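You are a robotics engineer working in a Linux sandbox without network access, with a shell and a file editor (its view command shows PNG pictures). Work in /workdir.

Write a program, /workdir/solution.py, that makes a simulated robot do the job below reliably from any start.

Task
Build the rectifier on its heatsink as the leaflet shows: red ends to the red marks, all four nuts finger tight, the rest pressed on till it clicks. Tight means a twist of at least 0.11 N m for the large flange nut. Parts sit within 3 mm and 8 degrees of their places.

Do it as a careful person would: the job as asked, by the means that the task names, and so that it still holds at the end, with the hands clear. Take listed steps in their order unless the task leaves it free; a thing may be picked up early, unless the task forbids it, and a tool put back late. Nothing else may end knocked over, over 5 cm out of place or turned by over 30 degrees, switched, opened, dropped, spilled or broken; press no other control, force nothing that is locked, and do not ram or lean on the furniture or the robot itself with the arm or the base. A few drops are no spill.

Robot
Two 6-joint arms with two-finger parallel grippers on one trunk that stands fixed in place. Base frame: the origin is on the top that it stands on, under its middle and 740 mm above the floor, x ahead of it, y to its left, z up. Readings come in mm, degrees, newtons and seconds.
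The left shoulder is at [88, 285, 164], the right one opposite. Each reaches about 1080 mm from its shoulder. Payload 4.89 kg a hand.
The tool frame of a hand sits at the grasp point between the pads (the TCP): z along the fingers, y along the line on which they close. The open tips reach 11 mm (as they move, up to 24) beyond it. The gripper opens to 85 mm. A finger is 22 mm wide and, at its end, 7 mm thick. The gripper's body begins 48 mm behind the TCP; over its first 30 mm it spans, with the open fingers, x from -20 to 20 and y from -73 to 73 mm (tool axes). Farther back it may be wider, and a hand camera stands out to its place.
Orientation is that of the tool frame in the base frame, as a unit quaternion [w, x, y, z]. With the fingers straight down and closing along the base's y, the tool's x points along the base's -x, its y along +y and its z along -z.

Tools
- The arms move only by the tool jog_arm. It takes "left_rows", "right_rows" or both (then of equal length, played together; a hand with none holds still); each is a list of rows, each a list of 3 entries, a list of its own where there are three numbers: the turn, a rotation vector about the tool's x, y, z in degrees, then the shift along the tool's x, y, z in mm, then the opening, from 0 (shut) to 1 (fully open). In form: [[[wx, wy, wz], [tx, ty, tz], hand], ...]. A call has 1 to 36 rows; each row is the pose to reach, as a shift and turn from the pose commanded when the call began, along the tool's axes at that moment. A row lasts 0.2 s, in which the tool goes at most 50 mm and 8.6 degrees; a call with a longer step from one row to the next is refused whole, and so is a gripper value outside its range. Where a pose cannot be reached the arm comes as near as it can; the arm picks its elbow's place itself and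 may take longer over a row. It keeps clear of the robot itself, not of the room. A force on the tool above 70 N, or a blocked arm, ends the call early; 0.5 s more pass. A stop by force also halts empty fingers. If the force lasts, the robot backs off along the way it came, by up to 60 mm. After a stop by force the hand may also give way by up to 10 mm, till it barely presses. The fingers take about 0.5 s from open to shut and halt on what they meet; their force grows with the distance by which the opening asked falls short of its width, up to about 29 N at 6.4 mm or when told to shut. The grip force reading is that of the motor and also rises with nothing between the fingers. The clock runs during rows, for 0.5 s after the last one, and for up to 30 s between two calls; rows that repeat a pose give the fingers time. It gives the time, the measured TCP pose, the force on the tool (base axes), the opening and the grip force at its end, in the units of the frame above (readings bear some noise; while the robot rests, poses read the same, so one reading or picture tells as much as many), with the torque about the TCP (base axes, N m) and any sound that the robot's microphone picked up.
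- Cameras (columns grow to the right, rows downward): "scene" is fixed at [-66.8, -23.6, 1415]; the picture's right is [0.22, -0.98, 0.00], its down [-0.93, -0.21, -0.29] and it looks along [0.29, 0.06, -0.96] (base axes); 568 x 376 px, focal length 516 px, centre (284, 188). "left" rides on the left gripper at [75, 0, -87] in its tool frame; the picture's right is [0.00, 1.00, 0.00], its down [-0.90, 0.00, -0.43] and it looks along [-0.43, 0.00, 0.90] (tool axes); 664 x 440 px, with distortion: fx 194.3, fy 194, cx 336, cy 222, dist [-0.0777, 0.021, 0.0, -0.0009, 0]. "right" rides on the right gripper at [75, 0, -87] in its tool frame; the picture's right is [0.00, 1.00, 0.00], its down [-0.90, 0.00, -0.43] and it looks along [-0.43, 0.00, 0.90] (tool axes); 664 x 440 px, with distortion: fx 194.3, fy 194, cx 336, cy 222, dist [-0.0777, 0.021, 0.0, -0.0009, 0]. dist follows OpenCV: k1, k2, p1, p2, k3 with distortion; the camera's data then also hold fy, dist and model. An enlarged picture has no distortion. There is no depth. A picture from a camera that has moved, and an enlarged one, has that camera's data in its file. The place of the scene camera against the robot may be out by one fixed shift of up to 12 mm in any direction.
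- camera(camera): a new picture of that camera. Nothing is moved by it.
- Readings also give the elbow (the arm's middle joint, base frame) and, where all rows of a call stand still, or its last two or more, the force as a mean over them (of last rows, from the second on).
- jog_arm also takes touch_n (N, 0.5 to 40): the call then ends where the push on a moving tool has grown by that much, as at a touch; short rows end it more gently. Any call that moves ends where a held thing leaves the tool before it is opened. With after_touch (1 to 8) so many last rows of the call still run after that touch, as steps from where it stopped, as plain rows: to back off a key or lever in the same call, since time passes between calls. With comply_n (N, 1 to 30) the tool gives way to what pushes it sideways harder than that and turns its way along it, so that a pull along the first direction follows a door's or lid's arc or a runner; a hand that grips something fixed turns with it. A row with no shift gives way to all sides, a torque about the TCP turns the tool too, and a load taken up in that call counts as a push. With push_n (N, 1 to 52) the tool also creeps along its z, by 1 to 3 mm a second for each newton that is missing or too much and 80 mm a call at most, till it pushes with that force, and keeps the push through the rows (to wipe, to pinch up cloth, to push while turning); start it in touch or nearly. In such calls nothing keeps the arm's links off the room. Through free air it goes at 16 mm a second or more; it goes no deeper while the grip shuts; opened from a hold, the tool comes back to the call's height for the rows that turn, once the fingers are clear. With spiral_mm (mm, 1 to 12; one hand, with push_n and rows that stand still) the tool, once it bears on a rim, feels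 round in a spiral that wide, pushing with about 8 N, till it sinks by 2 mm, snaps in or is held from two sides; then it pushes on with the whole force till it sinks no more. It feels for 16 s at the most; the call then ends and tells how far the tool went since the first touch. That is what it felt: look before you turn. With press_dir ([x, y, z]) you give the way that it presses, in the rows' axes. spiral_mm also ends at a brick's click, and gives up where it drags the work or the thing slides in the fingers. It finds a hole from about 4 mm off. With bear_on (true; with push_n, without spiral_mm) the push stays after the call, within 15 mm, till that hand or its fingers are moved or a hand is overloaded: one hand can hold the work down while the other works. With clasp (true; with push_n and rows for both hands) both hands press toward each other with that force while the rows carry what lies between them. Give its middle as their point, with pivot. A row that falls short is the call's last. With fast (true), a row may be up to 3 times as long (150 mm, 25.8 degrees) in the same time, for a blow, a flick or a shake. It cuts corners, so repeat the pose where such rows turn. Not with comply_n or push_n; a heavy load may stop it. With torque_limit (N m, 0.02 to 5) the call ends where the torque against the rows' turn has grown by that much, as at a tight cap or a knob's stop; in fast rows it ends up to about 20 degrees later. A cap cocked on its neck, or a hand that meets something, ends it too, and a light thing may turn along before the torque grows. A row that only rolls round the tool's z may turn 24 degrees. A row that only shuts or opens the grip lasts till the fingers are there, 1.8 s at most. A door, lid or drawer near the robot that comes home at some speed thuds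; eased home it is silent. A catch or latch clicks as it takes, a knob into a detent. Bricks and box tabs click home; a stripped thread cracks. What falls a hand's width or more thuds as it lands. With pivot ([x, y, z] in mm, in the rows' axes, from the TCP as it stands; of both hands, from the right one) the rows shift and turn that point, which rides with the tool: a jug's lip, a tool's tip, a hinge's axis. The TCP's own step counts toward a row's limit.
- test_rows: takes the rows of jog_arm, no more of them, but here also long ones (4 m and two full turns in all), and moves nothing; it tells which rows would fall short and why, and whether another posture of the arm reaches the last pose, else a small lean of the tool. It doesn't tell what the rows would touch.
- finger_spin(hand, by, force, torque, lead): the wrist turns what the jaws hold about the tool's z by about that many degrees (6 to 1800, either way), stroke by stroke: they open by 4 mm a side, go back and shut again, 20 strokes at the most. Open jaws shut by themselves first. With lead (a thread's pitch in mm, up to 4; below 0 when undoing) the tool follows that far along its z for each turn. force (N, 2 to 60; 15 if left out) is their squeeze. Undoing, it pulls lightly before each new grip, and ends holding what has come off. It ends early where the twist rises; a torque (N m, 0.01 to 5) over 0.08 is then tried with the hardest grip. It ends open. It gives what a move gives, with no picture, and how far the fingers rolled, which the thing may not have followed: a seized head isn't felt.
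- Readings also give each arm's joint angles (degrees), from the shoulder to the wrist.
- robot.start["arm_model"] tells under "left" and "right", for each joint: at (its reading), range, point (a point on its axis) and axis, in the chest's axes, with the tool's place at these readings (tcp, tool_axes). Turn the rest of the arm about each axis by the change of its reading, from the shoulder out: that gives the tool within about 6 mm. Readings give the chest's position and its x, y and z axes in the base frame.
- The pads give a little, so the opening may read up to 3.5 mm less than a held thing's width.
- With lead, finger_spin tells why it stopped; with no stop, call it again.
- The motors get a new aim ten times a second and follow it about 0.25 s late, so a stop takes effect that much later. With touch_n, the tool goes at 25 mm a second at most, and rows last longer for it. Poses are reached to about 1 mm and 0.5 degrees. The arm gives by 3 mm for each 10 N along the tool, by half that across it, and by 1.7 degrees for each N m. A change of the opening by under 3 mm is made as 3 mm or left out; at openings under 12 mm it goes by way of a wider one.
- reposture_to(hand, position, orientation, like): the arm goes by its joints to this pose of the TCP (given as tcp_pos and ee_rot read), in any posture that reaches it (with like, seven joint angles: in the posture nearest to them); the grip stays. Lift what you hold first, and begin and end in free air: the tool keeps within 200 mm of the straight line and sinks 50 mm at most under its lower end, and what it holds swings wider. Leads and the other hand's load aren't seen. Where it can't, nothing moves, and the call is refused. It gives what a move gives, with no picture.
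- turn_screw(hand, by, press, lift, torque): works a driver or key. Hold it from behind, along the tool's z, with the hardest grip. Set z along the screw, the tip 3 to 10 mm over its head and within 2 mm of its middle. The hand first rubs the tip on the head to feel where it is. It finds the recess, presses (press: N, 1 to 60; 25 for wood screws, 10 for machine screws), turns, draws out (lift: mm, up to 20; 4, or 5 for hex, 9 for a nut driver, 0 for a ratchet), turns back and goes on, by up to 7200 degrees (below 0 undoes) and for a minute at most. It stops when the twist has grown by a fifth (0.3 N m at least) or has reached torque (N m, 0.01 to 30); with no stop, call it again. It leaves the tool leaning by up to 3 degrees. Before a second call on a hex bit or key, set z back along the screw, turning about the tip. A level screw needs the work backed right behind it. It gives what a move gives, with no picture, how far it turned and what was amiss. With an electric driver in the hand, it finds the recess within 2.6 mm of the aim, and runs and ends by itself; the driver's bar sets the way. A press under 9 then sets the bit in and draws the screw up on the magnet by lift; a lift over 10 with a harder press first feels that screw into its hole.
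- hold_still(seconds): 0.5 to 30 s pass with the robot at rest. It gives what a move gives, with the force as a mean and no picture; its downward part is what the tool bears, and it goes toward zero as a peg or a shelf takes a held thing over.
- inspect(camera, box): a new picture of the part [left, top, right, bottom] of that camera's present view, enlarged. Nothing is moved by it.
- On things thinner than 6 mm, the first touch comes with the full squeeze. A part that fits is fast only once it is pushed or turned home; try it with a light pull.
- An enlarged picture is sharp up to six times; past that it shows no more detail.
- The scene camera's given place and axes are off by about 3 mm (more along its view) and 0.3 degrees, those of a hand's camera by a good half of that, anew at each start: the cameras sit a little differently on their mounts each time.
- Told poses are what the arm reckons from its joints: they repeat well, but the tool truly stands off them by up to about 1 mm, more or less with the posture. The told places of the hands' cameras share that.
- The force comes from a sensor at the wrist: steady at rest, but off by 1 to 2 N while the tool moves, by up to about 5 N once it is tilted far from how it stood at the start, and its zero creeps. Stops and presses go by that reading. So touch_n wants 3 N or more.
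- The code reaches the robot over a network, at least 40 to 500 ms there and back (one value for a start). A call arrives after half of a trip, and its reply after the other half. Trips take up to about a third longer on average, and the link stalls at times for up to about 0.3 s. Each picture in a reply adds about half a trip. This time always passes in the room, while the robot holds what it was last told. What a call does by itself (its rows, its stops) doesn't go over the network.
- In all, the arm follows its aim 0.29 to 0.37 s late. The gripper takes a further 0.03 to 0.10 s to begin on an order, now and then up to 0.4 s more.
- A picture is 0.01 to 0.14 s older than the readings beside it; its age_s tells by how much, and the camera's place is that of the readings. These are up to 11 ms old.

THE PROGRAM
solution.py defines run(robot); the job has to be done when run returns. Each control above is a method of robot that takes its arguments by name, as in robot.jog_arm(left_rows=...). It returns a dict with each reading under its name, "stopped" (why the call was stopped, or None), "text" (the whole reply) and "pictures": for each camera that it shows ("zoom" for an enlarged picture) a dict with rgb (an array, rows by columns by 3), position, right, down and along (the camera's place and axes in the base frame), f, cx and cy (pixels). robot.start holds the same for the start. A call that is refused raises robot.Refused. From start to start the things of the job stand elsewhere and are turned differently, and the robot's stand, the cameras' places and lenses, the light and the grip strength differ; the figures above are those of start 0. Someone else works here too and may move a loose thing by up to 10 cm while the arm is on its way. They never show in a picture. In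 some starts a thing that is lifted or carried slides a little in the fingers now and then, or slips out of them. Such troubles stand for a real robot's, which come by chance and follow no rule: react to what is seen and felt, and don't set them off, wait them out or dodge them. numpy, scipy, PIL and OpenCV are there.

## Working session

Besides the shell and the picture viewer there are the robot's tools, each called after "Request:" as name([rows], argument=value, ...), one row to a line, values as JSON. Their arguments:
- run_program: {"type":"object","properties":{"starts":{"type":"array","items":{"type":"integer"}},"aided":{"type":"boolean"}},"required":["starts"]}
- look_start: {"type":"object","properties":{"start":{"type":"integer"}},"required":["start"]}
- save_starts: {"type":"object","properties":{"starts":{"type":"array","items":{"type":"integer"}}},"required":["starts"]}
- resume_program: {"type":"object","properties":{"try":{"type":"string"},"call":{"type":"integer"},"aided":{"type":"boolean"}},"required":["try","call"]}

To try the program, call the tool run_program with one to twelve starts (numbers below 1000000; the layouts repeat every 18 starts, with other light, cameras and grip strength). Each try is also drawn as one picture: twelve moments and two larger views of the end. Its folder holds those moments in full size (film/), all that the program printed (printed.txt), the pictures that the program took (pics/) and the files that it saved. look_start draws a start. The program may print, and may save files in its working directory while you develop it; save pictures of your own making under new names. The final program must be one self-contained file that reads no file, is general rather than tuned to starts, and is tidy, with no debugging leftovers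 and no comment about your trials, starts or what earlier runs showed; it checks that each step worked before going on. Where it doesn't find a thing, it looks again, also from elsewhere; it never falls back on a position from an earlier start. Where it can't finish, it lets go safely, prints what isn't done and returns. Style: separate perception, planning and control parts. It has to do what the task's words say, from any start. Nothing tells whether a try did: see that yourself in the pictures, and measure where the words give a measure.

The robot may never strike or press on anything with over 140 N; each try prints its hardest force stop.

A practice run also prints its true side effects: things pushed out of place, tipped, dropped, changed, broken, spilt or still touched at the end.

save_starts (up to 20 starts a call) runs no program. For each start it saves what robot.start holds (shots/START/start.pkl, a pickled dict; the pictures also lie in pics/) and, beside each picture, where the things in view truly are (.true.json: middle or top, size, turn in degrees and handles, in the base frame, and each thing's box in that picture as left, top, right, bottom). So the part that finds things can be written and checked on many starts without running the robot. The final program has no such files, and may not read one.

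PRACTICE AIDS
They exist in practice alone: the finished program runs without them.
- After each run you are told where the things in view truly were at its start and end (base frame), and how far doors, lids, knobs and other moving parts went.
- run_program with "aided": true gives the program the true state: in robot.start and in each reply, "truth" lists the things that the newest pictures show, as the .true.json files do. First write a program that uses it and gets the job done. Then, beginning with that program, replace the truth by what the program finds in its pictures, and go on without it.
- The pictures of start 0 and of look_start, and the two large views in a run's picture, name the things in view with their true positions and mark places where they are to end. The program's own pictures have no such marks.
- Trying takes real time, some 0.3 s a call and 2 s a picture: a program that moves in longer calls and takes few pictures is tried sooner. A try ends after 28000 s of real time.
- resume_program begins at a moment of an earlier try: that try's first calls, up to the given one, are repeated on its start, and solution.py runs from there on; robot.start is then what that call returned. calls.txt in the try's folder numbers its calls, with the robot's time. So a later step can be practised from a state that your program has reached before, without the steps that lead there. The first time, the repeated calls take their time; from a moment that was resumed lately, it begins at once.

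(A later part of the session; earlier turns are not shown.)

```bash
cd /workdir && ls src dev && cat src/35_drag.py
```

```text
dev:
_resume.py
b3.pkl
b4.pkl
base.py
bound.pkl
bound2.pkl
build.py
c1.py
c2.py
cache_0.pkl
cache_1.pkl
cache_10.pkl
cache_11.pkl
cache_12.pkl
cache_13.pkl
cache_14.pkl
cache_15.pkl
cache_16.pkl
cache_17.pkl
cache_2.pkl
cache_3.pkl
cache_4.pkl
cache_5.pkl
cache_6.pkl
cache_7.pkl
cache_8.pkl
cache_9.pkl
cols.pkl
e1.py
e2.py
e3.py
e4.py
e5.py
e6.py
ed.py
exp.py
fit1.pkl
g1.py
g10.py
g2.py
g3.py
g4.py
g5.py
g6.py
g7.py
g8.py
g9.py
h_drop.py
h_fault.py
h_nut.py
h_side.py
lib.py
m1.py
ml.py
mont.py
nuts.py
p1.py
p2.py
p3.py
p4.py
p5.py
p6.py
p7.py
p8.py
q1.py
q2.py
q3.py
q4.py
q5.py
q6.py
q7.py
q8.py
res.py
s1.py
s2.py
s3.py
s4.py
s5.py
s6.py
slides.py
sv.py
t1.py
t2.py
t3.py
t4.py
t5.py
t6.py
t7.py
t8.py
trace.py
truth.py
tv.py
x1.py
x1b.py
x2.py
x3.py

src:
00_head.py
10_shapes.py
12_parts.py
20_view.py
22_fit.py
24_plan.py
26_find.py
27_measure.py
27_search.py
28_bench.py
30_kinematics.py
32_space.py
34_moves.py
35_drag.py
36_lookout.py
40_control.py
42_crew.py
50_job.py
DRAG_WAY = 72.0
OWN_SLACK = np.array([0, 0, 14, 14, 0])


def touches(thing):
    """Holds that only set the shut finger tips on a face of a thing that looks up."""
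    shape, back, points = thing.kind.shape, inverse(thing.pose), []
    for solid in shape.solids:
        for plane, face in zip(solid.planes, solid.faces):
            corners = solid.points[face]
            middle, sides = corners.mean(0), (corners + np.roll(corners, 1, 0)) / 2
            if thing.pose[2, :3] @ plane[:3] > 0.85 and np.linalg.norm(sides - middle, axis=1).min() > 3:
                points += [middle, *(middle + 0.7 * (sides[::len(face) // 6 + 1] - middle))]
    for point, lean, yaw in itertools.product(points, (0, 25, 50), range(0, 360, 30)):
        rotation = pointing_down(yaw, -lean)
        tips = np.array([(x, 0, tip_reach(0) - behind) for x, behind in PAD_CORNERS]) @ rotation.T
        tool = pose(apply(thing.pose, point) - tips[tips[:, 2] < tips[:, 2].min() + 0.1].mean(0), rotation)
        if shape_gap(hand_shape(0), shifted(tool, Z * 2), shape, thing.pose, 1.0) > 0.5:
            yield Hold(thing.kind, Grip(X, 0, point, 0, 0), back @ tool, lean / 12)


def ways_out(planner, thing, obstacles):
    """The three shifts along which a thing can slide that give it most room, each with a cost."""
    shape, bench = thing.kind.shape, planner.bench
    feet = [(0, 0), *(linkage.base[:2] for linkage in planner.linkages.values())]

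    def room(shift, far):
        return min(shape_gap(shape, shifted(thing.pose, shift + Z * 3), *other, far) for other in obstacles)

    ways, needed = [], room(np.zeros(3), 4.0) - 0.5
    for way in np.c_[circle(DRAG_WAY, sides=16), np.zeros(16)]:
        odds = bench.odds[np.linalg.norm(bench.cells - thing.middle - way, axis=1).argmin()]
        if odds == 1 and all(room(way * share, 4.0) > needed for share in np.arange(1, 9) / 8):
            to_feet = cdist((thing.hull + way)[:, :2], feet).min() - 130
            ways.append((-(room(way, 50.0) + min(to_feet, 50) * 2) / 10, way))
    return sorted(ways, key=lambda pair: pair[0])[:3]


def touch_cost(planner, side, parking, tool, obstacles):
    """The cost of having the shut hand at a pose, or inf. It may come nearer than usual to the
    robot's own links: the arm itself stops short where that is too near."""
    linkage = planner.linkages[side]
    space = Space(linkage, planner.room, planner.parked[side, parking])
    gaps = space.gaps(linkage.posture(tool), False)
    if ((gaps + OWN_SLACK).min() < LEAST_ROOM or planner.bench.mishaps_near(side, tool)
            or space.clearance(linkage.posture(space.hover(tool, -tool[:3, 2], 60)), False) < LEAST_ROOM
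            or min(shape_gap(hand_shape(0), tool, *other, 5.0) for other in obstacles) < LEAST_GAP):
        return math.inf
    return max(0.0, 20 - gaps.min()) / 2 + 2 * (side != planner.active) + abs(linkage.posture(tool)[5]) / 90


def plan_drag(planner, thing):
    """For a thing that can't be taken: a move that draws it to where there is more room, or None."""
    obstacles, options = planner.bench.obstacles(thing), []
    ways = ways_out(planner, thing, obstacles)
    for hold in touches(thing) if ways else ():
        lead = thing.pose[:3, :3] @ (hold.grip.middle - thing.kind.shape.centroid) * (1, 1, 0)
        options += [(cost + hold.cost + np.linalg.norm(lead - max(0, lead @ unit(way)) * unit(way)) / 15, hold, way)
                    for cost, way in ways]
    best = None
    for parking in range(len(PARKING)):
        start = functools.lru_cache(maxsize=None)(
            lambda side, hold: touch_cost(planner, side, parking, thing.pose @ hold.tool, obstacles))
        for (least, hold, way), side in itertools.product(sorted(options, key=lambda o: o[0]), planner.linkages):
            if least < (best.cost if best else math.inf) and least + start(side, hold) < (best.cost if best else math.inf):
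                cost = least + start(side, hold) + max(
                    touch_cost(planner, side, parking, shifted(thing.pose @ hold.tool, way * share), obstacles)
                    for share in (0.33, 0.66, 1)) / 2
                if cost < (best.cost if best else math.inf):
                    best = Move(side, parking, hold, 0, shifted(thing.pose, way), cost, False)
        if best:
            break
    return best
```

```bash
cd /workdir && cat src/50_job.py
```

```text
# ======================================================================================
# The job
# ======================================================================================

FIRST_LOOKS = (("right", -40), ("left", 240), ("right", -180), ("left", 80))
ATTEMPTS, LOOKS, PATIENCE = 30, 9, 900.0
PUSH, FIRM_PUSH, TIGHT = 28.0, 40.0, 0.18
MISHAPS = (Setback, ArithmeticError, LookupError, ValueError, cv2.error)


class Progress:
    """How far the part of a step has come: whether it is `laid` in its place and `fast` there,
    and how often it has been pressed or turned anew."""

    def __init__(self):
        self.laid, self.fast, self.efforts = False, False, 0


class Job:
    """Fits the parts step by step, and checks each before it goes on."""

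    def __init__(self, robot):
        self.crew, self.bench, self.progress = Crew(robot), None, Progress()
        self.lookouts, self.bearings = [], itertools.count(0, 75)

    @property
    def arm(self):
        return self.crew.arm

    def planner(self):
        self.crew.room = known_room(self.bench)
        return Planner(self.bench, self.crew.linkages, self.arm.side, self.arm.posture)

    def run(self):
        try:
            self.persist("the heatsink", self.find_heatsink)
            self.persist("the survey", self.survey)
            for step in STEPS[self.bench.done:]:
                self.persist(step.name, functools.partial(self.attempt, step))
                self.bench.done, self.progress = self.bench.done + 1, Progress()
                print(f"{step.name}: done")
        except Setback as setback:
            undone = STEPS[self.bench.done if self.bench else 0:]
            print(f"Giving up ({setback}). Not done: {', '.join(step.name for step in undone)}.")
        self.withdraw()

    def persist(self, name, action):
        """Repeats an action till it tells that it is done, but not for ever."""
        deadline = self.crew.clock + PATIENCE
        for _ in range(ATTEMPTS):
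            try:
                self.recover()
                if action():
                    return
            except MISHAPS as mishap:
                print(f"{name}: {mishap}")
            if self.crew.clock > deadline:
                break
        raise Setback(f"{name} did not work out")

    def recover(self):
        """Leaves the hand empty and in free air."""
        arm = self.arm
        if arm.holding:
            self.put_back()
        elif arm.hold:
            self.bench.lose(arm.hold.kind, apply(arm.load, arm.hold.kind.shape.middle))
            arm.hold = None
        if self.bench:
            if arm.hand == 0 and arm.width > 1:
                arm.open_to(arm.width + 8)
            self.crew.back_out()

    def withdraw(self):
        for _ in range(4):
            try:
                self.recover()
                self.crew.park()
                return
            except MISHAPS as mishap:
                print(f"While withdrawing: {mishap}")

    # ---- Looking round

    def plan_view(self, low, high, tiles):
        views = [self.arm.look(), *(self.arm.look_at(tile, 6) for tile in tiles)]
        return PlanView(views, low, high, 0.7)

    def find_heatsink(self):
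        self.crew.raise_hands()
        for side, y in FIRST_LOOKS:
            self.crew.use(side)
            self.arm.set_opening(FULL_OPENING)
            self.crew.go(pose((275, y, LOOKOUT_HEIGHT), pointing_down(0)))
            plan = self.plan_view(*tiles_over(np.array([(100, y - 340, 0), (500, y + 420, 0)], float), np.ones(2)))
            fit = Finder(plan, self.crew.spheres()).heatsink(0)
            if fit:
                self.bench = Bench(fit.pose)
                self.take_in(plan)
                return True
        raise Setback("it is not in sight")

    def take_in(self, plan, tumbled=()):
        """Enters what a plan view shows."""
        bench, spheres = self.bench, self.crew.spheres()
        finder = Finder(plan, spheres, bench.fixtures()[:1 + bench.done])
        bench.leaflet_finder.add(finder)
        bench.leaflet = bench.leaflet_finder.best()
        if bench.leaflet is not None:
            finder.block_out(LEAFLET, bench.leaflet, 3.0)
        finder.keep_to(bench.outline)
        bench.loose = [thing for thing in bench.loose if not finder.misses(thing)]
        for thing in finder.parts([kind for kind in KINDS if bench.left(kind)], tumbled):
            bench.add(thing)
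        bench.riddles = [riddle for riddle in bench.riddles if not finder.shows(riddle[2])] + finder.riddles
        seen = in_sight(plan, spheres, hand_cover(plan) + bench.fixtures()[:1], bench.cells)
        bench.looks[seen & finder.shows(bench.cells)] += 1

    def look_round(self, tumbled=()):
        """One more look from where most is seen of what is still wanted."""
        side, tool = best_lookout(self.planner(), self.crew.lenses, self.lookouts[-8:])
        self.lookouts.append(tool)
        self.crew.use(side)
        self.arm.set_opening(FULL_OPENING)
        self.crew.go(tool)
        seen = in_sight(self.arm.predicted_view(tool), self.crew.spheres(), [], self.bench.cells)
        self.take_in(self.plan_view(*tiles_over(self.bench.cells[seen], self.bench.wanted()[seen])), tumbled)

    def survey(self):
        """Looks round till all is found, or nearly all of the bench has been seen."""
        bench = self.bench
        for _ in range(LOOKS):
            complete = bench.leaflet is not None and all(len(bench.known(kind)) == kind.count for kind in KINDS)
            if complete or len(self.lookouts) >= 4:
                break
            self.look_round()
        return True

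    def search(self, kind, spot, reach):
        """Looks from two sides for a part that may lie in any pose near a spot. Tells whether it is there."""
        bench, searches = self.bench, []
        side, tools = best_stands(self.planner(), self.crew.lenses, spot, reach, next(self.bearings))
        self.crew.use(side)
        self.arm.set_opening(FULL_OPENING)
        for tool in tools:
            self.crew.go(tool)
            view = self.arm.look_at(spot + np.c_[circle(reach), np.zeros(24)], 0.5 * kind.shape.radius)
            align(view, bench)
            searches.append(Search(view, self.crew.spheres(), bench, kind, spot, reach))
        stray = find_stray(searches)
        if stray:
            bench.add(stray)
        return stray in bench.loose

    def find(self, kind):
        """The loose parts of a kind to choose from. It looks round first where none is known well,
        or where something has been stirred up; in between it searches where one may have got to."""
        bench = self.bench
        for look in range(LOOKS):
            known = [thing for thing in bench.known(kind) if thing.quality > 0.62 - 0.06 * max(0, look - 3)]
            if known and not (bench.stirred and (look == 0 or look < 3 and len(known) < bench.left(kind))):
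                bench.stirred = False
                return ([thing for thing in known if thing.stray]
                        or [thing for thing in known if thing.quality > known[0].quality - 0.2])
            if look in (1, 3) and kind in bench.lost:
                self.search(kind, (bench.heatsink[:3, 3] if look == 1 else bench.lost[kind]) + 12 * Z, 115)
            elif look in (3, 5, 7) and (spot := bench.next_riddle(kind)) is not None:
                self.search(kind, spot, 30)
            else:
                self.look_round({*bench.lost, kind} if look > 1 else {*bench.lost})
        raise Setback(f"no {kind.name} is in sight")

    # ---- Taking and setting down

    def attempt(self, step):
        """Gets on with a step. Tells whether its part is fitted."""
        if not self.progress.laid:
            self.fetch(step)
        return self.progress.laid and (self.progress.fast or self.secure(step))

    def fetch(self, step):
        """Takes a part to its place, or else makes that easier for the next attempt."""
        thing, move = self.choose(self.find(step.kind), step)
        self.approach(thing, move)
        if not (thing.stray or self.look_closely(thing)):
            return
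        if thing.kind is step.kind:
            thing, move = self.choose([thing], step)
            if thing.kind is not step.kind:
                return
            self.approach(thing, move)
        with self.noting(move.side, thing.pose @ move.hold.tool):
            self.take(thing, move)
        with self.noting(move.side, move.goal @ move.hold.tool):
            if move.final:
                self.install(step, inverse(self.bench.place(step)) @ move.goal)
            else:
                self.set_down(move.goal, move.hold)

    @contextlib.contextmanager
    def noting(self, side, tool):
        """Notes where an arm fails, so that the next plan goes another way."""
        try:
            yield
        except Setback as setback:
            self.bench.mishaps += [(side, tool)] * setback.weight
            raise

    def choose(self, things, step):
        planner = self.planner()
        for plan in (planner.direct, planner.relay):
            moves = [(thing, move) for thing in things if (move := plan(thing, step))]
            if moves:
                return min(moves, key=lambda pair: pair[1].cost)
        neighbour, move = planner.clear_away(things[0])
        if move is None:
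            self.reconsider(things[0])
            raise Setback(f"no way to take the {step.kind.name}")
        return neighbour, move

    def reconsider(self, thing):
        """Searches for a part that may not lie as it seemed to. Tells whether it is there."""
        self.bench.remove(thing)
        found = self.search(thing.kind, thing.middle, 30)
        if not found:
            self.bench.refute(thing)
        return found

    def approach(self, thing, move):
        with self.noting(move.side, thing.pose @ move.hold.tool):
            self.crew.use(move.side, move.parking)
            self.arm.set_opening(move.opening)
            self.crew.go_before(thing.pose @ move.hold.tool)

    def look_closely(self, thing):
        """Makes sure of a part from above. Tells whether it plainly rests there; if not, it is
        searched for, and the next attempt starts from what that shows."""
        bench, kind = self.bench, thing.kind
        rivals = [other for other in KINDS if other.colour == kind.colour and bench.left(other)]
        tumbled = rivals if kind in bench.lost or thing.pose[2, 2] < 0.9 else []
        seen = examine(self.arm.look_at(thing.hull, 35), thing, rivals, tumbled, self.crew.spheres(),
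                       bench.fixtures())
        if seen and seen.kind is not kind:
            bench.refute(thing)
            bench.add(seen)
        elif seen and seen.quality > 0.72 and (seen.pose[2, 2] > 0.98 or not kind.unsteady):
            thing.pose, thing.quality = seen.pose, max(seen.quality, 0.8)
            return True
        elif not self.reconsider(thing) and seen:
            bench.add(Thing(kind, seen.pose, seen.quality + 0.1, stray=True))
        return False

    def take(self, thing, move):
        arm, hold = self.arm, move.hold
        tool = thing.pose @ hold.tool
        over = tip_reach(move.opening) - apply(inverse(hold.tool), hold.grip.patch)[:, 2].min() + 16
        arm.move(tool @ pose(-Z * over))
        fit = fit_lying(arm.look_at(thing.hull, 6), thing, self.bench.cover())
        if fit.share < 0.45:
            self.bench.refute(thing)
            raise Setback(f"the {thing.kind.name} has moved")
        thing.pose = fit.pose
        tool = thing.pose @ hold.tool
        arm.move(tool @ pose(-Z * (over - 4)))
        if arm.feel(tool, 7.0, 5.0) and gap(arm.tool, tool)[0] > 2.5:
            self.bench.suspect(thing.middle, 130)
            raise Setback(f"the fingers met something beside the {thing.kind.name}", 1)
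        arm.open_to(0)
        slip = inverse(tool) @ arm.tool
        arm.hold = Hold(thing.kind, hold.grip, hold.tool @ pose(slip[:3, 3] * (1, 0, 1)))
        if not arm.holding:
            arm.hold = None
            arm.open_to(move.opening)
            raise Setback(f"the fingers did not close on the {thing.kind.name}", 1)
        self.bench.remove(thing)
        self.crew.back_out(40)
        self.check_hold(self.look_at_load())

    def look_at_load(self, also=np.zeros((0, 3)), margin=6):
        arm = self.arm
        return arm.look_at(np.vstack([apply(arm.load, arm.hold.kind.shape.hull), also]), margin)

    def check_hold(self, view):
        """Measures how the part sits in the fingers."""
        arm, hold = self.arm, self.arm.hold
        fit = fit_held(view, hold.kind, inverse(hold.tool))
        if fit.share < 0.3:
            raise Setback(f"the {hold.kind.name} is not seen in the fingers as it should be")
        arm.hold = Hold(hold.kind, hold.grip, inverse(fit.pose) @ view.tool)

    def put_back(self):
        """Lays the part in the hand on a free spot, however it hangs."""
        arm = self.arm
        with contextlib.suppress(Setback):
            self.check_hold(self.look_at_load(margin=20))
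        self.crew.back_out()
        goal = self.planner().unload(arm.side, self.crew.parking, arm.hold, arm.load)
        with self.noting(arm.side, goal @ arm.hold.tool):
            self.set_down(goal, arm.hold, anyway=True)

    def set_down(self, goal, planned, anyway=False):
        """Lowers the part till it touches. Where that comes too early, it lets go only `anyway`.
        A part that has swung out of the planned hold is left to swing back as it touches."""
        arm, kind, tool = self.arm, planned.kind, goal @ self.arm.hold.tool
        if gap(arm.hold.tool, planned.tool)[1] > 15 or not self.crew.has_room(tool):
            tool = goal @ planned.tool
        self.crew.go_over(tool)
        if not anyway:
            lowest = apply(tool @ inverse(arm.hold.tool), kind.shape.hull)[:, 2].min()
            arm.move(shifted(tool, Z * (34 - lowest)))
        arm.feel(shifted(tool, -Z * 6), step=5.0)
        early = arm.tool[2, 3] > tool[2, 3] + 9
        if early and not anyway:
            self.bench.suspect(goal[:3, 3], 100)
            raise Setback("the spot for the part is not free")
        if early or angle_between(settled(kind, goal[2, :3]), goal[2, :3]) > 9:
            self.bench.lose(kind, goal[:3, 3])
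        else:
            self.bench.loose.append(Thing(kind, goal, 0.95))
        self.let_go()

    def let_go(self):
        arm = self.arm
        width, arm.hold = arm.hold.grip.width, None
        arm.open_to(width + 10)
        self.crew.back_out(60)

    # ---- Fitting

    def install(self, step, variant):
        """Puts the held part in its place; `variant` is its turn there, where that is free."""
        arm, bench = self.arm, self.bench

        def aim(height):
            return shifted(bench.place(step) @ variant @ arm.hold.tool, Z * height)

        self.check_upright(step, aim(0))
        self.crew.go_over(aim(0))
        self.locate_work(arm.look_at(apply(bench.heatsink, HEATSINK.hull)), 4.0)
        self.check_hold(self.look_at_load())
        self.check_upright(step, aim(0))
        arm.move(aim(step.entry + 6))
        for _ in range(3):
            view = self.look_at_load(apply(bench.place(step), step.kind.shape.hull), 20)
            self.check_hold(view)
            self.locate_work(view, 1.5)
            self.check_upright(step, aim(0))
            miss = gap(arm.tool, aim(step.entry + 6))
            arm.move(aim(step.entry + 6))
            if miss[0] < 1.5 and miss[1] < 1:
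                break
        {"click": self.click_home, "lay": self.lay_on, "screw": self.screw_on}[step.fastening](step, aim)

    def locate_work(self, view, distance):
        arm, bench = self.arm, self.bench
        covers = bench.fitted_nuts()
        if arm.hold:
            covers.append((arm.hold.kind.shape, view.tool @ inverse(arm.hold.tool)))
        fit = fit_work(view, bench.done, bench.heatsink, covers, distance)
        if fit.share > 0.35:
            bench.heatsink = fit.pose
        return fit.share > 0.35

    def check_upright(self, step, tool):
        """A part has to be taken anew if it has slid too far to be fitted with the tool at a pose."""
        hold = self.arm.hold
        tip = apply(hold.tool, Z * tip_reach(hold.grip.width)) - hold.grip.middle
        if (angle_between(hold.tool[:3, 2], -Z) > (4 if step.kind is NUT else 10) or tip[2] > 0
                or step.kind is NUT and np.linalg.norm(tip[:2]) > 1.8 or not self.crew.has_room(tool)):
            raise Setback(f"the {step.kind.name} has slid in the fingers")

    def click_home(self, step, aim):
        arm, progress = self.arm, self.progress
        arm.move(aim(step.entry + 3))
        progress.fast = arm.press(PUSH, 3, spiral_mm=3)
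        if not progress.fast and (not arm.holding or arm.tool[2, 3] - aim(0)[2, 3] > min(step.entry - 2, 5)):
            raise Setback("it does not go in")
        progress.laid = True
        self.let_go()

    def lay_on(self, step, aim):
        arm = self.arm
        arm.feel(aim(-3), step=2.0)
        if arm.tool[2, 3] - aim(0)[2, 3] > 3.5:
            raise Setback("it does not go over the studs")
        self.progress.laid = True
        self.let_go()

    def screw_on(self, step, aim):
        """Starts the nut on its thread, and tries that with a light pull before the fingers open."""
        arm = self.arm
        if not arm.feel(aim(step.entry - 4), step=1.5):
            raise Setback("it did not meet the stud")
        arm.twist(45, arm.load[:3, 3], 4.0)
        height = arm.tool[2, 3]
        if not arm.feel(shifted(arm.aim, Z * 5), step=1.0) or arm.tool[2, 3] > height + 1.5:
            raise Setback("its thread did not catch")
        self.progress.laid, arm.hold = True, None
        arm.press(4.0)
        self.tighten(step.entry - 1.2)

    def tighten(self, travel):
        """Spins the nut down. It is fast if the twist rises once it has gone down that far."""
        rolled, stop = 0.0, None
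        while not stop and rolled < 360 * (travel + 5) / PITCH:
            angle, stop = self.arm.spin(1800, TIGHT)
            rolled += max(angle, 100)
        self.progress.fast = "torque asked" in (stop or "") and rolled > 360 * travel / PITCH
        if self.arm.width < 19:
            self.arm.open_to(23)
        self.crew.back_out(60)

    def secure(self, step):
        """Looks at a part that is laid in its place, and makes it fast. Tells whether it is."""
        progress, rise = self.progress, self.check_placed(step)
        if step.fastening == "lay" or step.fastening == "click" and progress.efforts > 1 and rise < 1:
            return True
        progress.efforts += 1
        if step.fastening == "click":
            self.press_home(step)
        else:
            self.turn_anew(step, rise)
        return progress.fast

    def check_placed(self, step):
        """Looks whether the part is in its place. Gives how far it stands above its seat."""
        arm, bench = self.arm, self.bench
        view = arm.look_at(apply(bench.place(step), step.kind.shape.hull), 20)
        self.locate_work(view, 4.0)
        place, middle = bench.place(step), step.kind.shape.middle
        fit = fit_placed(view, step.kind, place, bench.fitted())
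        *miss, rise = apply(fit.pose, middle) - apply(place, middle)
        if (fit.share < 0.35 or math.hypot(*miss) > 2.5 or angle_between(fit.pose[:3, 2], Z) > 5
                or rise > (2.5 if step.fastening == "lay" else 8.0)):
            self.progress = Progress()
            bench.lose(step.kind, place[:3, 3])
            raise Setback("it does not sit in its place")
        return rise

    def press_home(self, step):
        """Presses on the part with the finger tips, astride the tab where that comes through."""
        arm, opening = self.arm, 8 if step.kind is SENSOR else 0
        tool = self.planner().working_pose(arm.side, self.crew.parking, step, step.press, opening)
        arm.set_opening(opening)
        self.crew.go_before(tool)
        arm.move(shifted(tool, Z * 9))
        self.progress.fast = arm.press(FIRM_PUSH, 10)
        self.crew.back_out(60)

    def turn_anew(self, step, rise):
        """Takes a new grip on a nut that stands on its stud, and tightens it."""
        arm, opening = self.arm, 24
        tool = self.planner().working_pose(arm.side, self.crew.parking, step, rise + 4.5, opening)
        arm.set_opening(opening)
        self.crew.go_before(tool)
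        arm.move(shifted(tool, Z * 20))
        arm.feel(tool, 7.0)
        self.tighten(rise - 1.2)


def run(robot):
    Job(robot).run()
```

```bash
cd /workdir && cat src/34_moves.py
```

```text
GREATEST_LEAN = 52.0
LEAST_ROOM, LEAST_GAP = 6.0, 2.0
SPIN_ROLLS = (0, 50, 100, 150)


class Hold:
    """A way to hold a part: the tool's pose in the part's frame."""

    def __init__(self, kind, grip, tool, cost=0.0):
        self.kind, self.grip, self.tool, self.cost = kind, grip, tool, cost
        self.load = load_spheres(kind.shape, inverse(tool))
        self.tips = apply(tool, [(x, y * (grip.width / 2 + 12), tip_reach(grip.width) - back)
                                 for x, back in PAD_CORNERS for y in (-1, 1)])

    def tip_height(self, where):
        """How far the finger tips are above the level that the part rests on."""
        return apply(where, self.tips)[:, 2].min() - apply(where, self.kind.shape.hull)[:, 2].min()


PAD_CORNERS = ((-11, 3.4), (-8.4, 0), (8.4, 0), (11, 3.4))


def grip_rotation(grip, sign, slant):
    """The tool's orientation in a part's frame, slanted about the closing line."""
    closing = sign * grip.axis
    return np.array([np.cross(grip.up, closing), closing, -grip.up]).T @ turn(Y * slant)


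@functools.lru_cache(maxsize=None)
def holds(kind, grip, sign, slant):
    """The holds of one orientation in which the pads cover enough and nothing else touches."""
    rotation, found = grip_rotation(grip, sign, slant), []
    across, _, along = ((grip.patch - grip.middle) @ rotation).T
    hand = hand_shape(math.ceil(grip.width + 1))
    for shift in (0, -4, 4, -8, 8):
        for depth in along.max() + 0.05 - np.arange(0, 16, 1.5):
            cover = np.mean((np.abs(across - shift) < 10.5) & (along < depth))
            tool = pose(grip.middle + rotation @ (shift, 0, depth - tip_reach(grip.width)), rotation)
            if cover > grip.cover and shape_gap(hand, tool, kind.shape, np.eye(4), 1.0) > 0:
                found.append(Hold(kind, grip, tool, 3 * (1 - cover) + abs(shift) / 8))
    return sorted(found, key=lambda hold: hold.cost)


def settled(kind, up):
    """The direction that points up once a part, let go on the bench, has tipped over to rest."""
    planes = ConvexHull(kind.shape.hull - kind.shape.centroid).equations
    for _ in range(12):
        up = -planes[np.argmax(planes[:, :3] @ up / planes[:, 3]), :3]
    return up


def release_up(kind, lie, up):
    """The direction, from a lie toward another direction, from which a part still tips safely
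    into that lie. To let it go like that spares the hand a steep lean."""
    axis, tilt = unit(np.cross(lie, up)), 0
    while tilt < 70 and abs(settled(kind, turn(axis * (tilt + 5)) @ lie)[2] - lie[2]) < 0.3:
        tilt += 5
    return turn(axis * max(0.0, tilt - max(10, tilt / 4))) @ lie


class Move:
    """One arm takes a thing in a hold and brings it to a goal, while the other is parked."""

    def __init__(self, side, parking, hold, opening, goal, cost, final):
        self.side, self.parking, self.hold, self.opening = side, parking, hold, opening
        self.goal, self.cost, self.final = goal, cost, final


class Planner:
    """Chooses arms, holds and spots. `active` is the side that is out, `posture` its posture."""

    def __init__(self, bench, linkages, active, posture):
        self.bench, self.linkages, self.active, self.posture = bench, linkages, active, posture
        self.room = known_room(bench)
        self.parked = {(side, k): np.vstack(linkages[other_side(side)].spheres(parking))
                       for side in linkages for k, parking in enumerate(PARKING)}

    def direct(self, thing, step):
        """The move that takes a thing straight to its place, or None."""
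        return self._best_move(thing, self._places(step), step)

    def righting(self, thing):
        """A move that leaves a tumbled thing upright, or else on its side, or None."""
        kind, up = thing.kind, thing.pose[2, :3]
        for lie in sorted(kind.ups, key=lambda lie: -lie[2]):
            if lie[2] > up[2] + 0.5 and angle_between(lie, up) < 125:
                move = self._best_move(thing, self._spots(thing, release_up(kind, lie, up)))
                if move:
                    return move
        return None

    def relay(self, thing, step):
        """A move that rights a thing, or sets it down where it can be righted or taken to its place."""
        lie = nearest_lie(thing.kind, thing.pose)
        follow = functools.partial(self.direct, step=step) if lie is Z else self.righting
        return self.righting(thing) or self._best_move(thing, self._spots(thing, lie), follow=follow)

    def clear_away(self, thing):
        """A neighbour of a thing that can't be taken, and a move that takes it out of the way."""
        neighbours = [(shape_gap(thing.kind.shape, thing.pose, kind.shape, other.pose, 60), other)
                      for kind in KINDS if kind.grips for other in self.bench.known(kind) if other is not thing]
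        for distance, other in sorted(neighbours, key=lambda pair: pair[0]):
            move = distance < 60 and self._best_move(other, self._spots(other, nearest_lie(other.kind, other.pose)))
            if move:
                return other, move
        return None, None

    def unload(self, side, parking, hold, where):
        """The pose on the bench in which to let go of a part that is held at a pose: at rest on a
        free spot if that can be done, else there as it hangs, else straight below."""
        thing, obstacles = Thing(hold.kind, where), self.bench.obstacles()
        for up in (nearest_lie(hold.kind, where), -hold.tool[:3, 2]):
            for _, goal in sorted(self._spots(thing, up, 0), key=lambda goal: goal[0] + gap(goal[1], where)[1] / 40):
                if self._station(side, parking, hold, goal, obstacles)[0] < math.inf:
                    return goal
        return shifted(where, -Z * thing.hull[:, 2].min())

    def working_pose(self, side, parking, step, height, opening):
        """The best pose with the finger tips at a height over the place of a step."""
        grip, place = Grip(X, opening, (0, 0, 0), 0, 0), self.bench.place(step)
        options = []
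        for yaw in range(0, 360, 180 if step.kind is SENSOR else 30):
            tool = pose((0, 0, height + tip_reach(opening)), pointing_down(yaw + 90))
            cost, _ = self._station(side, parking, Hold(step.kind, grip, tool), place, self.bench.obstacles(), (0,))
            roll = self.linkages[side].posture(place @ tool)[5] if cost < math.inf else 0
            options.append((cost, abs(roll), yaw, place @ tool))
        cost, *_, tool = min(options)
        if cost == math.inf:
            raise Setback("there is no room to work on it")
        return tool

    def _places(self, step):
        """The poses that the part may have in its place."""
        period = 30 if step.kind.round else step.kind.period
        return [(0.0, self.bench.place(step) @ pose(rotation=turn(Z * yaw))) for yaw in range(0, 360, period)]

    def _spots(self, thing, up, least_way=60):
        """Free poses on the bench, each with a cost: best in the middle and not far away."""
        bench, shape, spots = self.bench, thing.kind.shape, []
        cells = bench.cells[(bench.looks > 0) & (bench.odds == 1)]
        way = np.linalg.norm(cells[:, :2] - thing.middle[:2], axis=1)
        costs = np.linalg.norm((cells[:, :2] - (350, 0)) / (60, 150), axis=1) + way / 200
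        taken = np.vstack([apply(where, other.points)[::5, :2] for other, where in bench.obstacles(thing)])
        for k in np.argsort(costs):
            if (way[k] >= least_way and all(np.linalg.norm(cells[k] - spot) > 60 for _, spot in spots)
                    and np.linalg.norm(taken - cells[k, :2], axis=1).min() > shape.radius * 0.8 + 30
                    and not self._under_leaflet(cells[k])):
                spots.append((costs[k], cells[k]))
            if len(spots) == 6:
                break
        return [(cost, resting(thing.kind, up, yaw, spot)) for cost, spot in spots for yaw in range(0, 360, 45)]

    def _under_leaflet(self, point):
        return self.room.clearance(np.r_[point + 30 * Z, 0][None]) < 30

    def _best_move(self, thing, goals, step=None, follow=None):
        """The cheapest move of a thing to one of the goals (cost, pose). With a step, the goals
        are its places. `follow` plans a next move, which has to be possible from the goal."""
        obstacles, best = self.bench.obstacles(thing), None
        take = functools.lru_cache(maxsize=None)(
            lambda side, parking, hold: self._station(side, parking, hold, thing.pose, obstacles))
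        follows = functools.lru_cache(maxsize=None)(
            lambda number: self._follows(thing, goals[number][1], follow))
        options = self._options(thing, goals, step)
        for parking in range(len(PARKING)):
            for least, side, orientation, number in options:
                if best and least > best.cost - 0.2 or not best and follows.cache_info().misses > 5:
                    break
                goal = goals[number][1]
                for hold in self._usable(holds(*orientation), thing.pose, goal, step):
                    cost, opening = take(side, parking, hold)
                    cost += least + hold.cost
                    if cost < (best.cost if best else math.inf):
                        cost += self._station(side, parking, hold, goal, obstacles, (10, 6), step)[0]
                    if cost < (best.cost if best else math.inf) and (not follow or follows(number)):
                        best = Move(side, parking, hold, opening, goal, cost, step is not None)
            if best:
                break
        return best

    @staticmethod
    def _follows(thing, where, follow):
        there, thing.pose = thing.pose, where
        move = follow(thing)
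        thing.pose = there
        return move is not None

    @staticmethod
    def _usable(candidates, start, goal, step):
        """The best hold of each sideways shift that keeps the tips off what the part rests on.
        Where it is only set down on the bench, they may touch that a little before it does."""
        best, least = {}, 1.8 if step else -2.0
        for hold in candidates:
            shift = round((hold.tool[:3, 3] - hold.grip.middle) @ hold.tool[:3, 0])
            if shift not in best and hold.tip_height(start) > 1.8 and hold.tip_height(goal) > least:
                best[shift] = hold
        return [hold for shift, hold in best.items() if not (shift and step and step.kind.round)]

    def _options(self, thing, goals, step):
        """(least cost, side, orientation of the hold, number of the goal), cheapest first."""
        kind, options = thing.kind, []
        for (rank, grip), sign in itertools.product(enumerate(kind.grips), (1, -1)):
            for slant in (0,) if step else range(-180, 180, 15):
                rotation = grip_rotation(grip, sign, slant)
                orientation = (kind, grip, sign, slant)
                starts = self._rough_costs(thing.pose, grip, rotation, True)
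                for number, (cost, goal) in enumerate(goals if starts else ()):
                    ends = self._rough_costs(goal, grip, rotation, False)
                    options += [(cost + starts[side] + ends[side] + (rank // 6 if kind.round else rank),
                                 side, orientation, number) for side in starts if side in ends]
        return sorted(options, key=lambda option: option[0])

    def _rough_costs(self, where, grip, rotation, first):
        """For the arms that can reach a grip: the cost of leaning, of rolling and of getting there."""
        rotation = where[:3, :3] @ rotation
        if -rotation[2, 2] < math.cos(math.radians(GREATEST_LEAN)) or abs(rotation[2, 1]) > 0.72:
            return {}
        lean = angle_between(rotation[:, 2], -Z)
        tool = pose(apply(where, grip.middle) - 18 * rotation[:, 2], rotation)
        costs = {}
        for side, linkage in self.linkages.items():
            posture = linkage.posture(tool)
            if linkage.allows(posture):
                costs[side] = lean / 8 + (posture[5] / 130) ** 2
                if first:
                    costs[side] += abs(posture[5] - self.posture[5]) / 150 if side == self.active else 2.0
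                    costs[side] += 3 * max(0.0, -rotation[2, 0])
        return costs

    def _station(self, side, parking, hold, where, obstacles, plays=(16, 11, 7), step=None):
        """The cost of taking or leaving a part at a pose (inf where that can't be done), and the
        opening to do it with: the part's width and the greatest play that there is room for."""
        tool, linkage = where @ hold.tool, self.linkages[side]
        empty = Space(linkage, self.room, self.parked[side, parking])
        loaded = Space(linkage, self.room, self.parked[side, parking], hold.load)
        posture = linkage.posture(tool)
        room = empty.clearance(posture, False)
        if room > LEAST_ROOM:
            room = min(room, empty.clearance(linkage.posture(empty.hover(tool, -tool[:3, 2], 60)), False),
                       loaded.clearance(linkage.posture(loaded.hover(tool, Z, 40)), False))
        mishaps = self.bench.mishaps_near(side, tool)
        if room <= LEAST_ROOM or mishaps > 1:
            return math.inf, None
        cost = 5 * ramp(room, 22, LEAST_ROOM) ** 2 + 5 * mishaps
        if step and step.fastening == "screw":
            sweep = min(empty.clearance(np.r_[posture[:5], roll * linkage.mirror[1]], False) for roll in SPIN_ROLLS)
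            cost += 12 * ramp(sweep, 20, -10)
        options = [(math.inf, None)]
        for rank, play in enumerate(plays):
            opening = min(FULL_OPENING, round(hold.grip.width + play))
            hand = hand_shape(opening)
            nearest = min(apply(tool, hand.hull[hand.hull[:, 2] < -10])[:, 2].min() - 4,
                          *(shape_gap(hand, tool, shape, there, 7.0) for shape, there in obstacles))
            if nearest > LEAST_GAP:
                options.append((cost + 0.7 * rank + 4 * ramp(nearest, 6, LEAST_GAP) * (not step), opening))
            if nearest > (LEAST_GAP if step else 6):
                break
        return min(options)


def other_side(side):
    return "left" if side == "right" else "right"
```

```bash
cd /workdir && cat src/40_control.py src/42_crew.py
```

```text
# ======================================================================================
# Control: moving the arms and taking pictures
# ======================================================================================

POSE_SCATTER = np.diag(np.square([0.4] * 3 + [0.2] * 3))
SHORTFALL = 4.0


class Arm:
    """One arm with its gripper and camera. The rows of a call count from the commanded pose,
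    which is not told, so `aim` estimates it from the rows given and the poses measured."""

    def __init__(self, robot, side):
        self.robot, self.side = robot, side
        self.linkage = Linkage(robot.start["arm_model"][side], np.array(robot.start["chest position"]))
        self.read(robot.start)
        self.hand = min(1.0, self.width / FULL_OPENING)
        self.forget_aim()
        self.lens = View(robot.start["pictures"][side])
        self.lens_on_tool = inverse(self.tool) @ self.lens.told
        self.mount, self.mount_share, self.calibrations = np.eye(4), 0.0, 0
        self.hold = None

    def read(self, reply):
        self.reply = reply
        w, x, y, z = reply[self.side + "_ee_rot"]
        self.tool = pose(reply[self.side + "_tcp_pos"], Rotation.from_quat([x, y, z, w]).as_matrix())
        self.width = max(0.0, reply[self.side + "_grip_width"])
        self.force = np.array(reply[self.side + "_wrist_force"], float)
        return reply

    def call(self, name, **arguments):
        try:
            return getattr(self.robot, name)(**arguments)
        except self.robot.Refused as refusal:
            self.forget_aim()
            raise Setback(f"{name} was refused: {refusal}") from refusal

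    @property
    def holding(self):
        """Whether the shut fingers stand as far apart as the part that they should hold is wide."""
        width = self.hold.grip.width if self.hold else math.inf
        return self.hand == 0 and max(width - 4.5, 0.4 * width) < self.width < width + 3.5

    @property
    def load(self):
        """The pose of the part in the hand."""
        return self.tool @ inverse(self.hold.tool)

    @property
    def calibrated(self):
        return self.mount_share > 0.8 or self.calibrations > 3

    @property
    def posture(self):
        return self.linkage.posture(self.tool)

    def forget_aim(self):
        self.aim, self.doubt = self.tool.copy(), POSE_SCATTER.copy()

    def _learn_aim(self, target):
        carry = np.eye(6)
        carry[:3, 3:] = np.radians(np.cross(np.eye(3), target[:3, 3] - self.aim[:3, 3]).T)
        doubt = carry @ self.doubt @ carry.T + 0.01 * POSE_SCATTER
        miss = np.r_[self.tool[:3, 3] - target[:3, 3], turn_vector(self.tool[:3, :3] @ target[:3, :3].T)]
        if np.linalg.norm(self.force) > 4.0:
            self.aim, self.doubt = target, doubt
        elif miss @ np.linalg.solve(doubt + POSE_SCATTER, miss) > 40:
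            self.forget_aim()
        else:
            gain = doubt @ np.linalg.inv(doubt + POSE_SCATTER)
            self.aim, self.doubt = nudged(target, gain @ miss, target[:3, 3]), doubt - gain @ doubt

    def jog(self, poses, **options):
        """One call through the poses. Tells whether it ran to its end."""
        steps = [inverse(self.aim) @ target for target in poses]
        rows = [[turn_vector(step).tolist(), step[:3, 3].tolist(), self.hand] for step in steps]
        reply = self.read(self.call("jog_arm", **{self.side + "_rows": rows}, **options))
        if reply["stopped"] or "push_n" in options or "comply_n" in options:
            self.forget_aim()
        else:
            self._learn_aim(poses[-1])
        return not reply["stopped"]

    def follow(self, poses, **options):
        """Goes through the poses in as many calls as it takes. Tells whether all ran."""
        poses = list(poses)
        while poses:
            count = 1
            while count < min(36, len(poses)) and gap(self.aim, poses[count])[1] < 150:
                count += 1
            if not self.jog(poses[:count], **options):
                return False
            if count < len(poses) and gap(self.tool, poses[count])[0] > 48:
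                return False
            poses = poses[count:]
        return True

    def slide(self, target, step=30.0, **options):
        """Goes straight to a pose."""
        distance, angle = gap(self.aim, target)
        count = max(1, math.ceil(max(distance / step, angle / 7.5)))
        swing = turn_vector(self.aim[:3, :3].T @ target[:3, :3])
        return self.follow([pose(self.aim[:3, 3] + share * (target[:3, 3] - self.aim[:3, 3]),
                                 self.aim[:3, :3] @ turn(share * swing))
                            for share in np.arange(1, count + 1) / count], **options)

    def move(self, target, step=30.0):
        """Goes straight to a pose through what should be free air."""
        ran = self.slide(target, step)
        if ran and max(gap(self.tool, target)) > SHORTFALL:
            self.forget_aim()
            ran = self.slide(target, step)
        self._check(ran, target)

    def travel(self, poses):
        self._check(self.follow(poses), poses[-1])

    def _check(self, ran, target):
        if self.hold and not self.holding:
            raise Setback("the part has left the fingers")
        if not ran:
            raise Setback(f"the {self.side} arm was stopped: {self.reply['stopped']}", 2)
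        if max(gap(self.tool, target)) > SHORTFALL:
            raise Setback(f"the {self.side} arm fell short of its pose", 2)

    def feel(self, target, force=4.0, step=3.0):
        """Goes gently toward a pose. Tells whether it touched something on the way."""
        touched = not self.slide(target, step, touch_n=force)
        self._check(True, self.tool if touched else target)
        return touched

    def press(self, force, rows=4, **options):
        """Pushes along the fingers where the tool stands. Tells whether something clicked."""
        self.jog([self.aim] * rows, push_n=force, **options)
        return bool(re.search(r"heard:.*(snap|click)", self.reply["text"]))

    def twist(self, angle, pivot, force):
        """Turns the tool clockwise about the vertical through a point, and pushes meanwhile."""
        self.jog([nudged(self.aim, np.r_[0, 0, 0, -Z * part], pivot) for part in np.arange(7.5, angle + 1, 7.5)],
                 push_n=force)

    def spin(self, angle, torque):
        """Turns a nut with the fingers. Gives how far they rolled, and why they stopped early."""
        reply = self.read(self.call("finger_spin", hand=self.side, by=angle, force=15, torque=torque,
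                                    lead=PITCH))
        self.forget_aim()
        self.hand = min(1.0, self.width / FULL_OPENING)
        rolled = re.search(r"fingers rolled: (-?[\d.]+)", reply["text"])
        return abs(float(rolled.group(1))) if rolled else 0.0, reply["stopped"]

    def set_opening(self, width):
        """The opening for the rows to come."""
        self.hand = float(np.clip(width / FULL_OPENING, 0, 1))

    def open_to(self, width):
        self.set_opening(width)
        self.jog([self.aim])

    def calibrate(self):
        """Finds how the camera sits on the hand, from the pads at several openings."""
        hand, views = self.hand, []
        for width in (44, 32, 20):
            self.open_to(width)
            self.read(self.call("hold_still", seconds=0.5))
            views.append(self.look_at(apply(self.tool, pads_shape(self.width).hull)))
        fit = fit_mount(views)
        if fit.share > max(self.mount_share, 0.5):
            self.mount, self.mount_share = fit.pose, fit.share
        self.calibrations += 1
        self.open_to(hand * FULL_OPENING)

    def predicted_view(self, tool):
        """The hand's whole picture as it would be with the tool at a pose."""
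        view = copy.copy(self.lens)
        view.told, view.mount = tool @ self.lens_on_tool, self.mount
        return view

    def _view(self, picture):
        view = View(picture, self.mount, opening=self.width)
        view.tool = view.told @ inverse(self.lens_on_tool)
        return view

    def look(self, box=None):
        """A picture of the whole view, or an enlarged one of a box in it."""
        if box is None:
            return self._view(self.call("camera", camera=self.side)["pictures"][self.side])
        return self._view(self.call("inspect", camera=self.side, box=box)["pictures"]["zoom"])

    def look_at(self, points, margin=8.0):
        """An enlarged picture that just takes in the points, with a margin in mm."""
        whole = self.predicted_view(self.tool)
        pixels, size = whole.project(points), np.array([whole.width, whole.height], float)
        low, high = np.clip(pixels.min(0), 0, size), np.clip(pixels.max(0), 0, size)
        extent = high - low + 2 * margin * whole.scale(np.mean(points, 0))
        half = size / 2 * np.clip((extent / size).max(), 1 / 6, 1)
        middle = np.clip((low + high) / 2, half, size - half)
        return self.look([int(round(v)) for v in (*(middle - half), *(middle + half))])


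class Crew:
    """Both arms: one is out at a time, while the other is parked."""

    def __init__(self, robot):
        self.arms = {side: Arm(robot, side) for side in ("left", "right")}
        self.linkages = {side: arm.linkage for side, arm in self.arms.items()}
        self.lenses = {side: arm.predicted_view for side, arm in self.arms.items()}
        self.arm, self.parking, self.room = self.arms["right"], 0, unknown_room()

    @property
    def clock(self):
        return max(arm.reply["clock"] for arm in self.arms.values())

    def space(self, arm=None):
        arm = arm or self.arm
        other = self.arms[other_side(arm.side)]
        return Space(arm.linkage, self.room, np.vstack(other.linkage.spheres(other.posture)),
                     arm.hold.load if arm.hold else None)

    def spheres(self):
        """The robot as it stands, but for the hand that is out."""
        return np.vstack([MAST, self.space().other, *self.arm.linkage.spheres(self.arm.posture)[:3]])

    def _reach(self, arm, posture):
        """Takes an arm to a posture. Tells whether there was a way."""
        if posture is not None and np.abs(arm.posture - posture).max() < 2:
            return True
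        path = None if posture is None else self.space(arm).path(arm.linkage.posture(arm.aim), posture)
        if path is not None:
            arm.travel([arm.linkage.tool(step) for step in path])
        return path is not None

    def has_room(self, tool):
        """Whether the links of the arm that is out are clear of everything with the tool at a pose."""
        return self.space().clearance(self.arm.linkage.posture(tool), False) > 1

    def go(self, tool):
        """Takes the arm that is out to a pose in free air."""
        if not (self.has_room(tool) and self._reach(self.arm, self.arm.linkage.posture(tool))):
            raise Setback(f"the {self.arm.side} arm has no free way", 2)
        if not self.arm.calibrated and not self.arm.hold:
            self.arm.calibrate()

    def go_before(self, tool):
        """Brings the empty hand to where it goes in along its fingers."""
        self.go(self.space().hover(tool, -tool[:3, 2], 60))

    def go_over(self, tool):
        """Brings the loaded hand to where it goes straight down."""
        self.go(self.space().hover(tool, Z, 40))

    def back_out(self, least=0):
        """Takes the hand out of the work: straight up with a load, else back along its fingers."""
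        arm = self.arm
        goal = self.space().hover(arm.aim, Z if arm.hold else -arm.aim[:3, 2], least)
        if gap(goal, arm.aim)[0] > 1:
            arm.move(goal)

    def use(self, side, parking=0):
        """Parks the other arm, so that this one can go out."""
        arm, other = self.arms[side], self.arms[other_side(side)]
        if not (self._reach(other, PARKING[parking])
                or self._reach(arm, PARKING[0]) and self._reach(other, PARKING[parking])):
            raise Setback(f"the {other.side} arm has no way to park", 1)
        self.arm, self.parking = arm, parking

    def raise_hands(self):
        for arm in self.arms.values():
            if arm.tool[2, 3] < LOOKOUT_HEIGHT:
                arm.slide(shifted(arm.aim, Z * (LOOKOUT_HEIGHT - arm.tool[2, 3])), 40)

    def park(self):
        self._reach(self.arm, PARKING[0])
```

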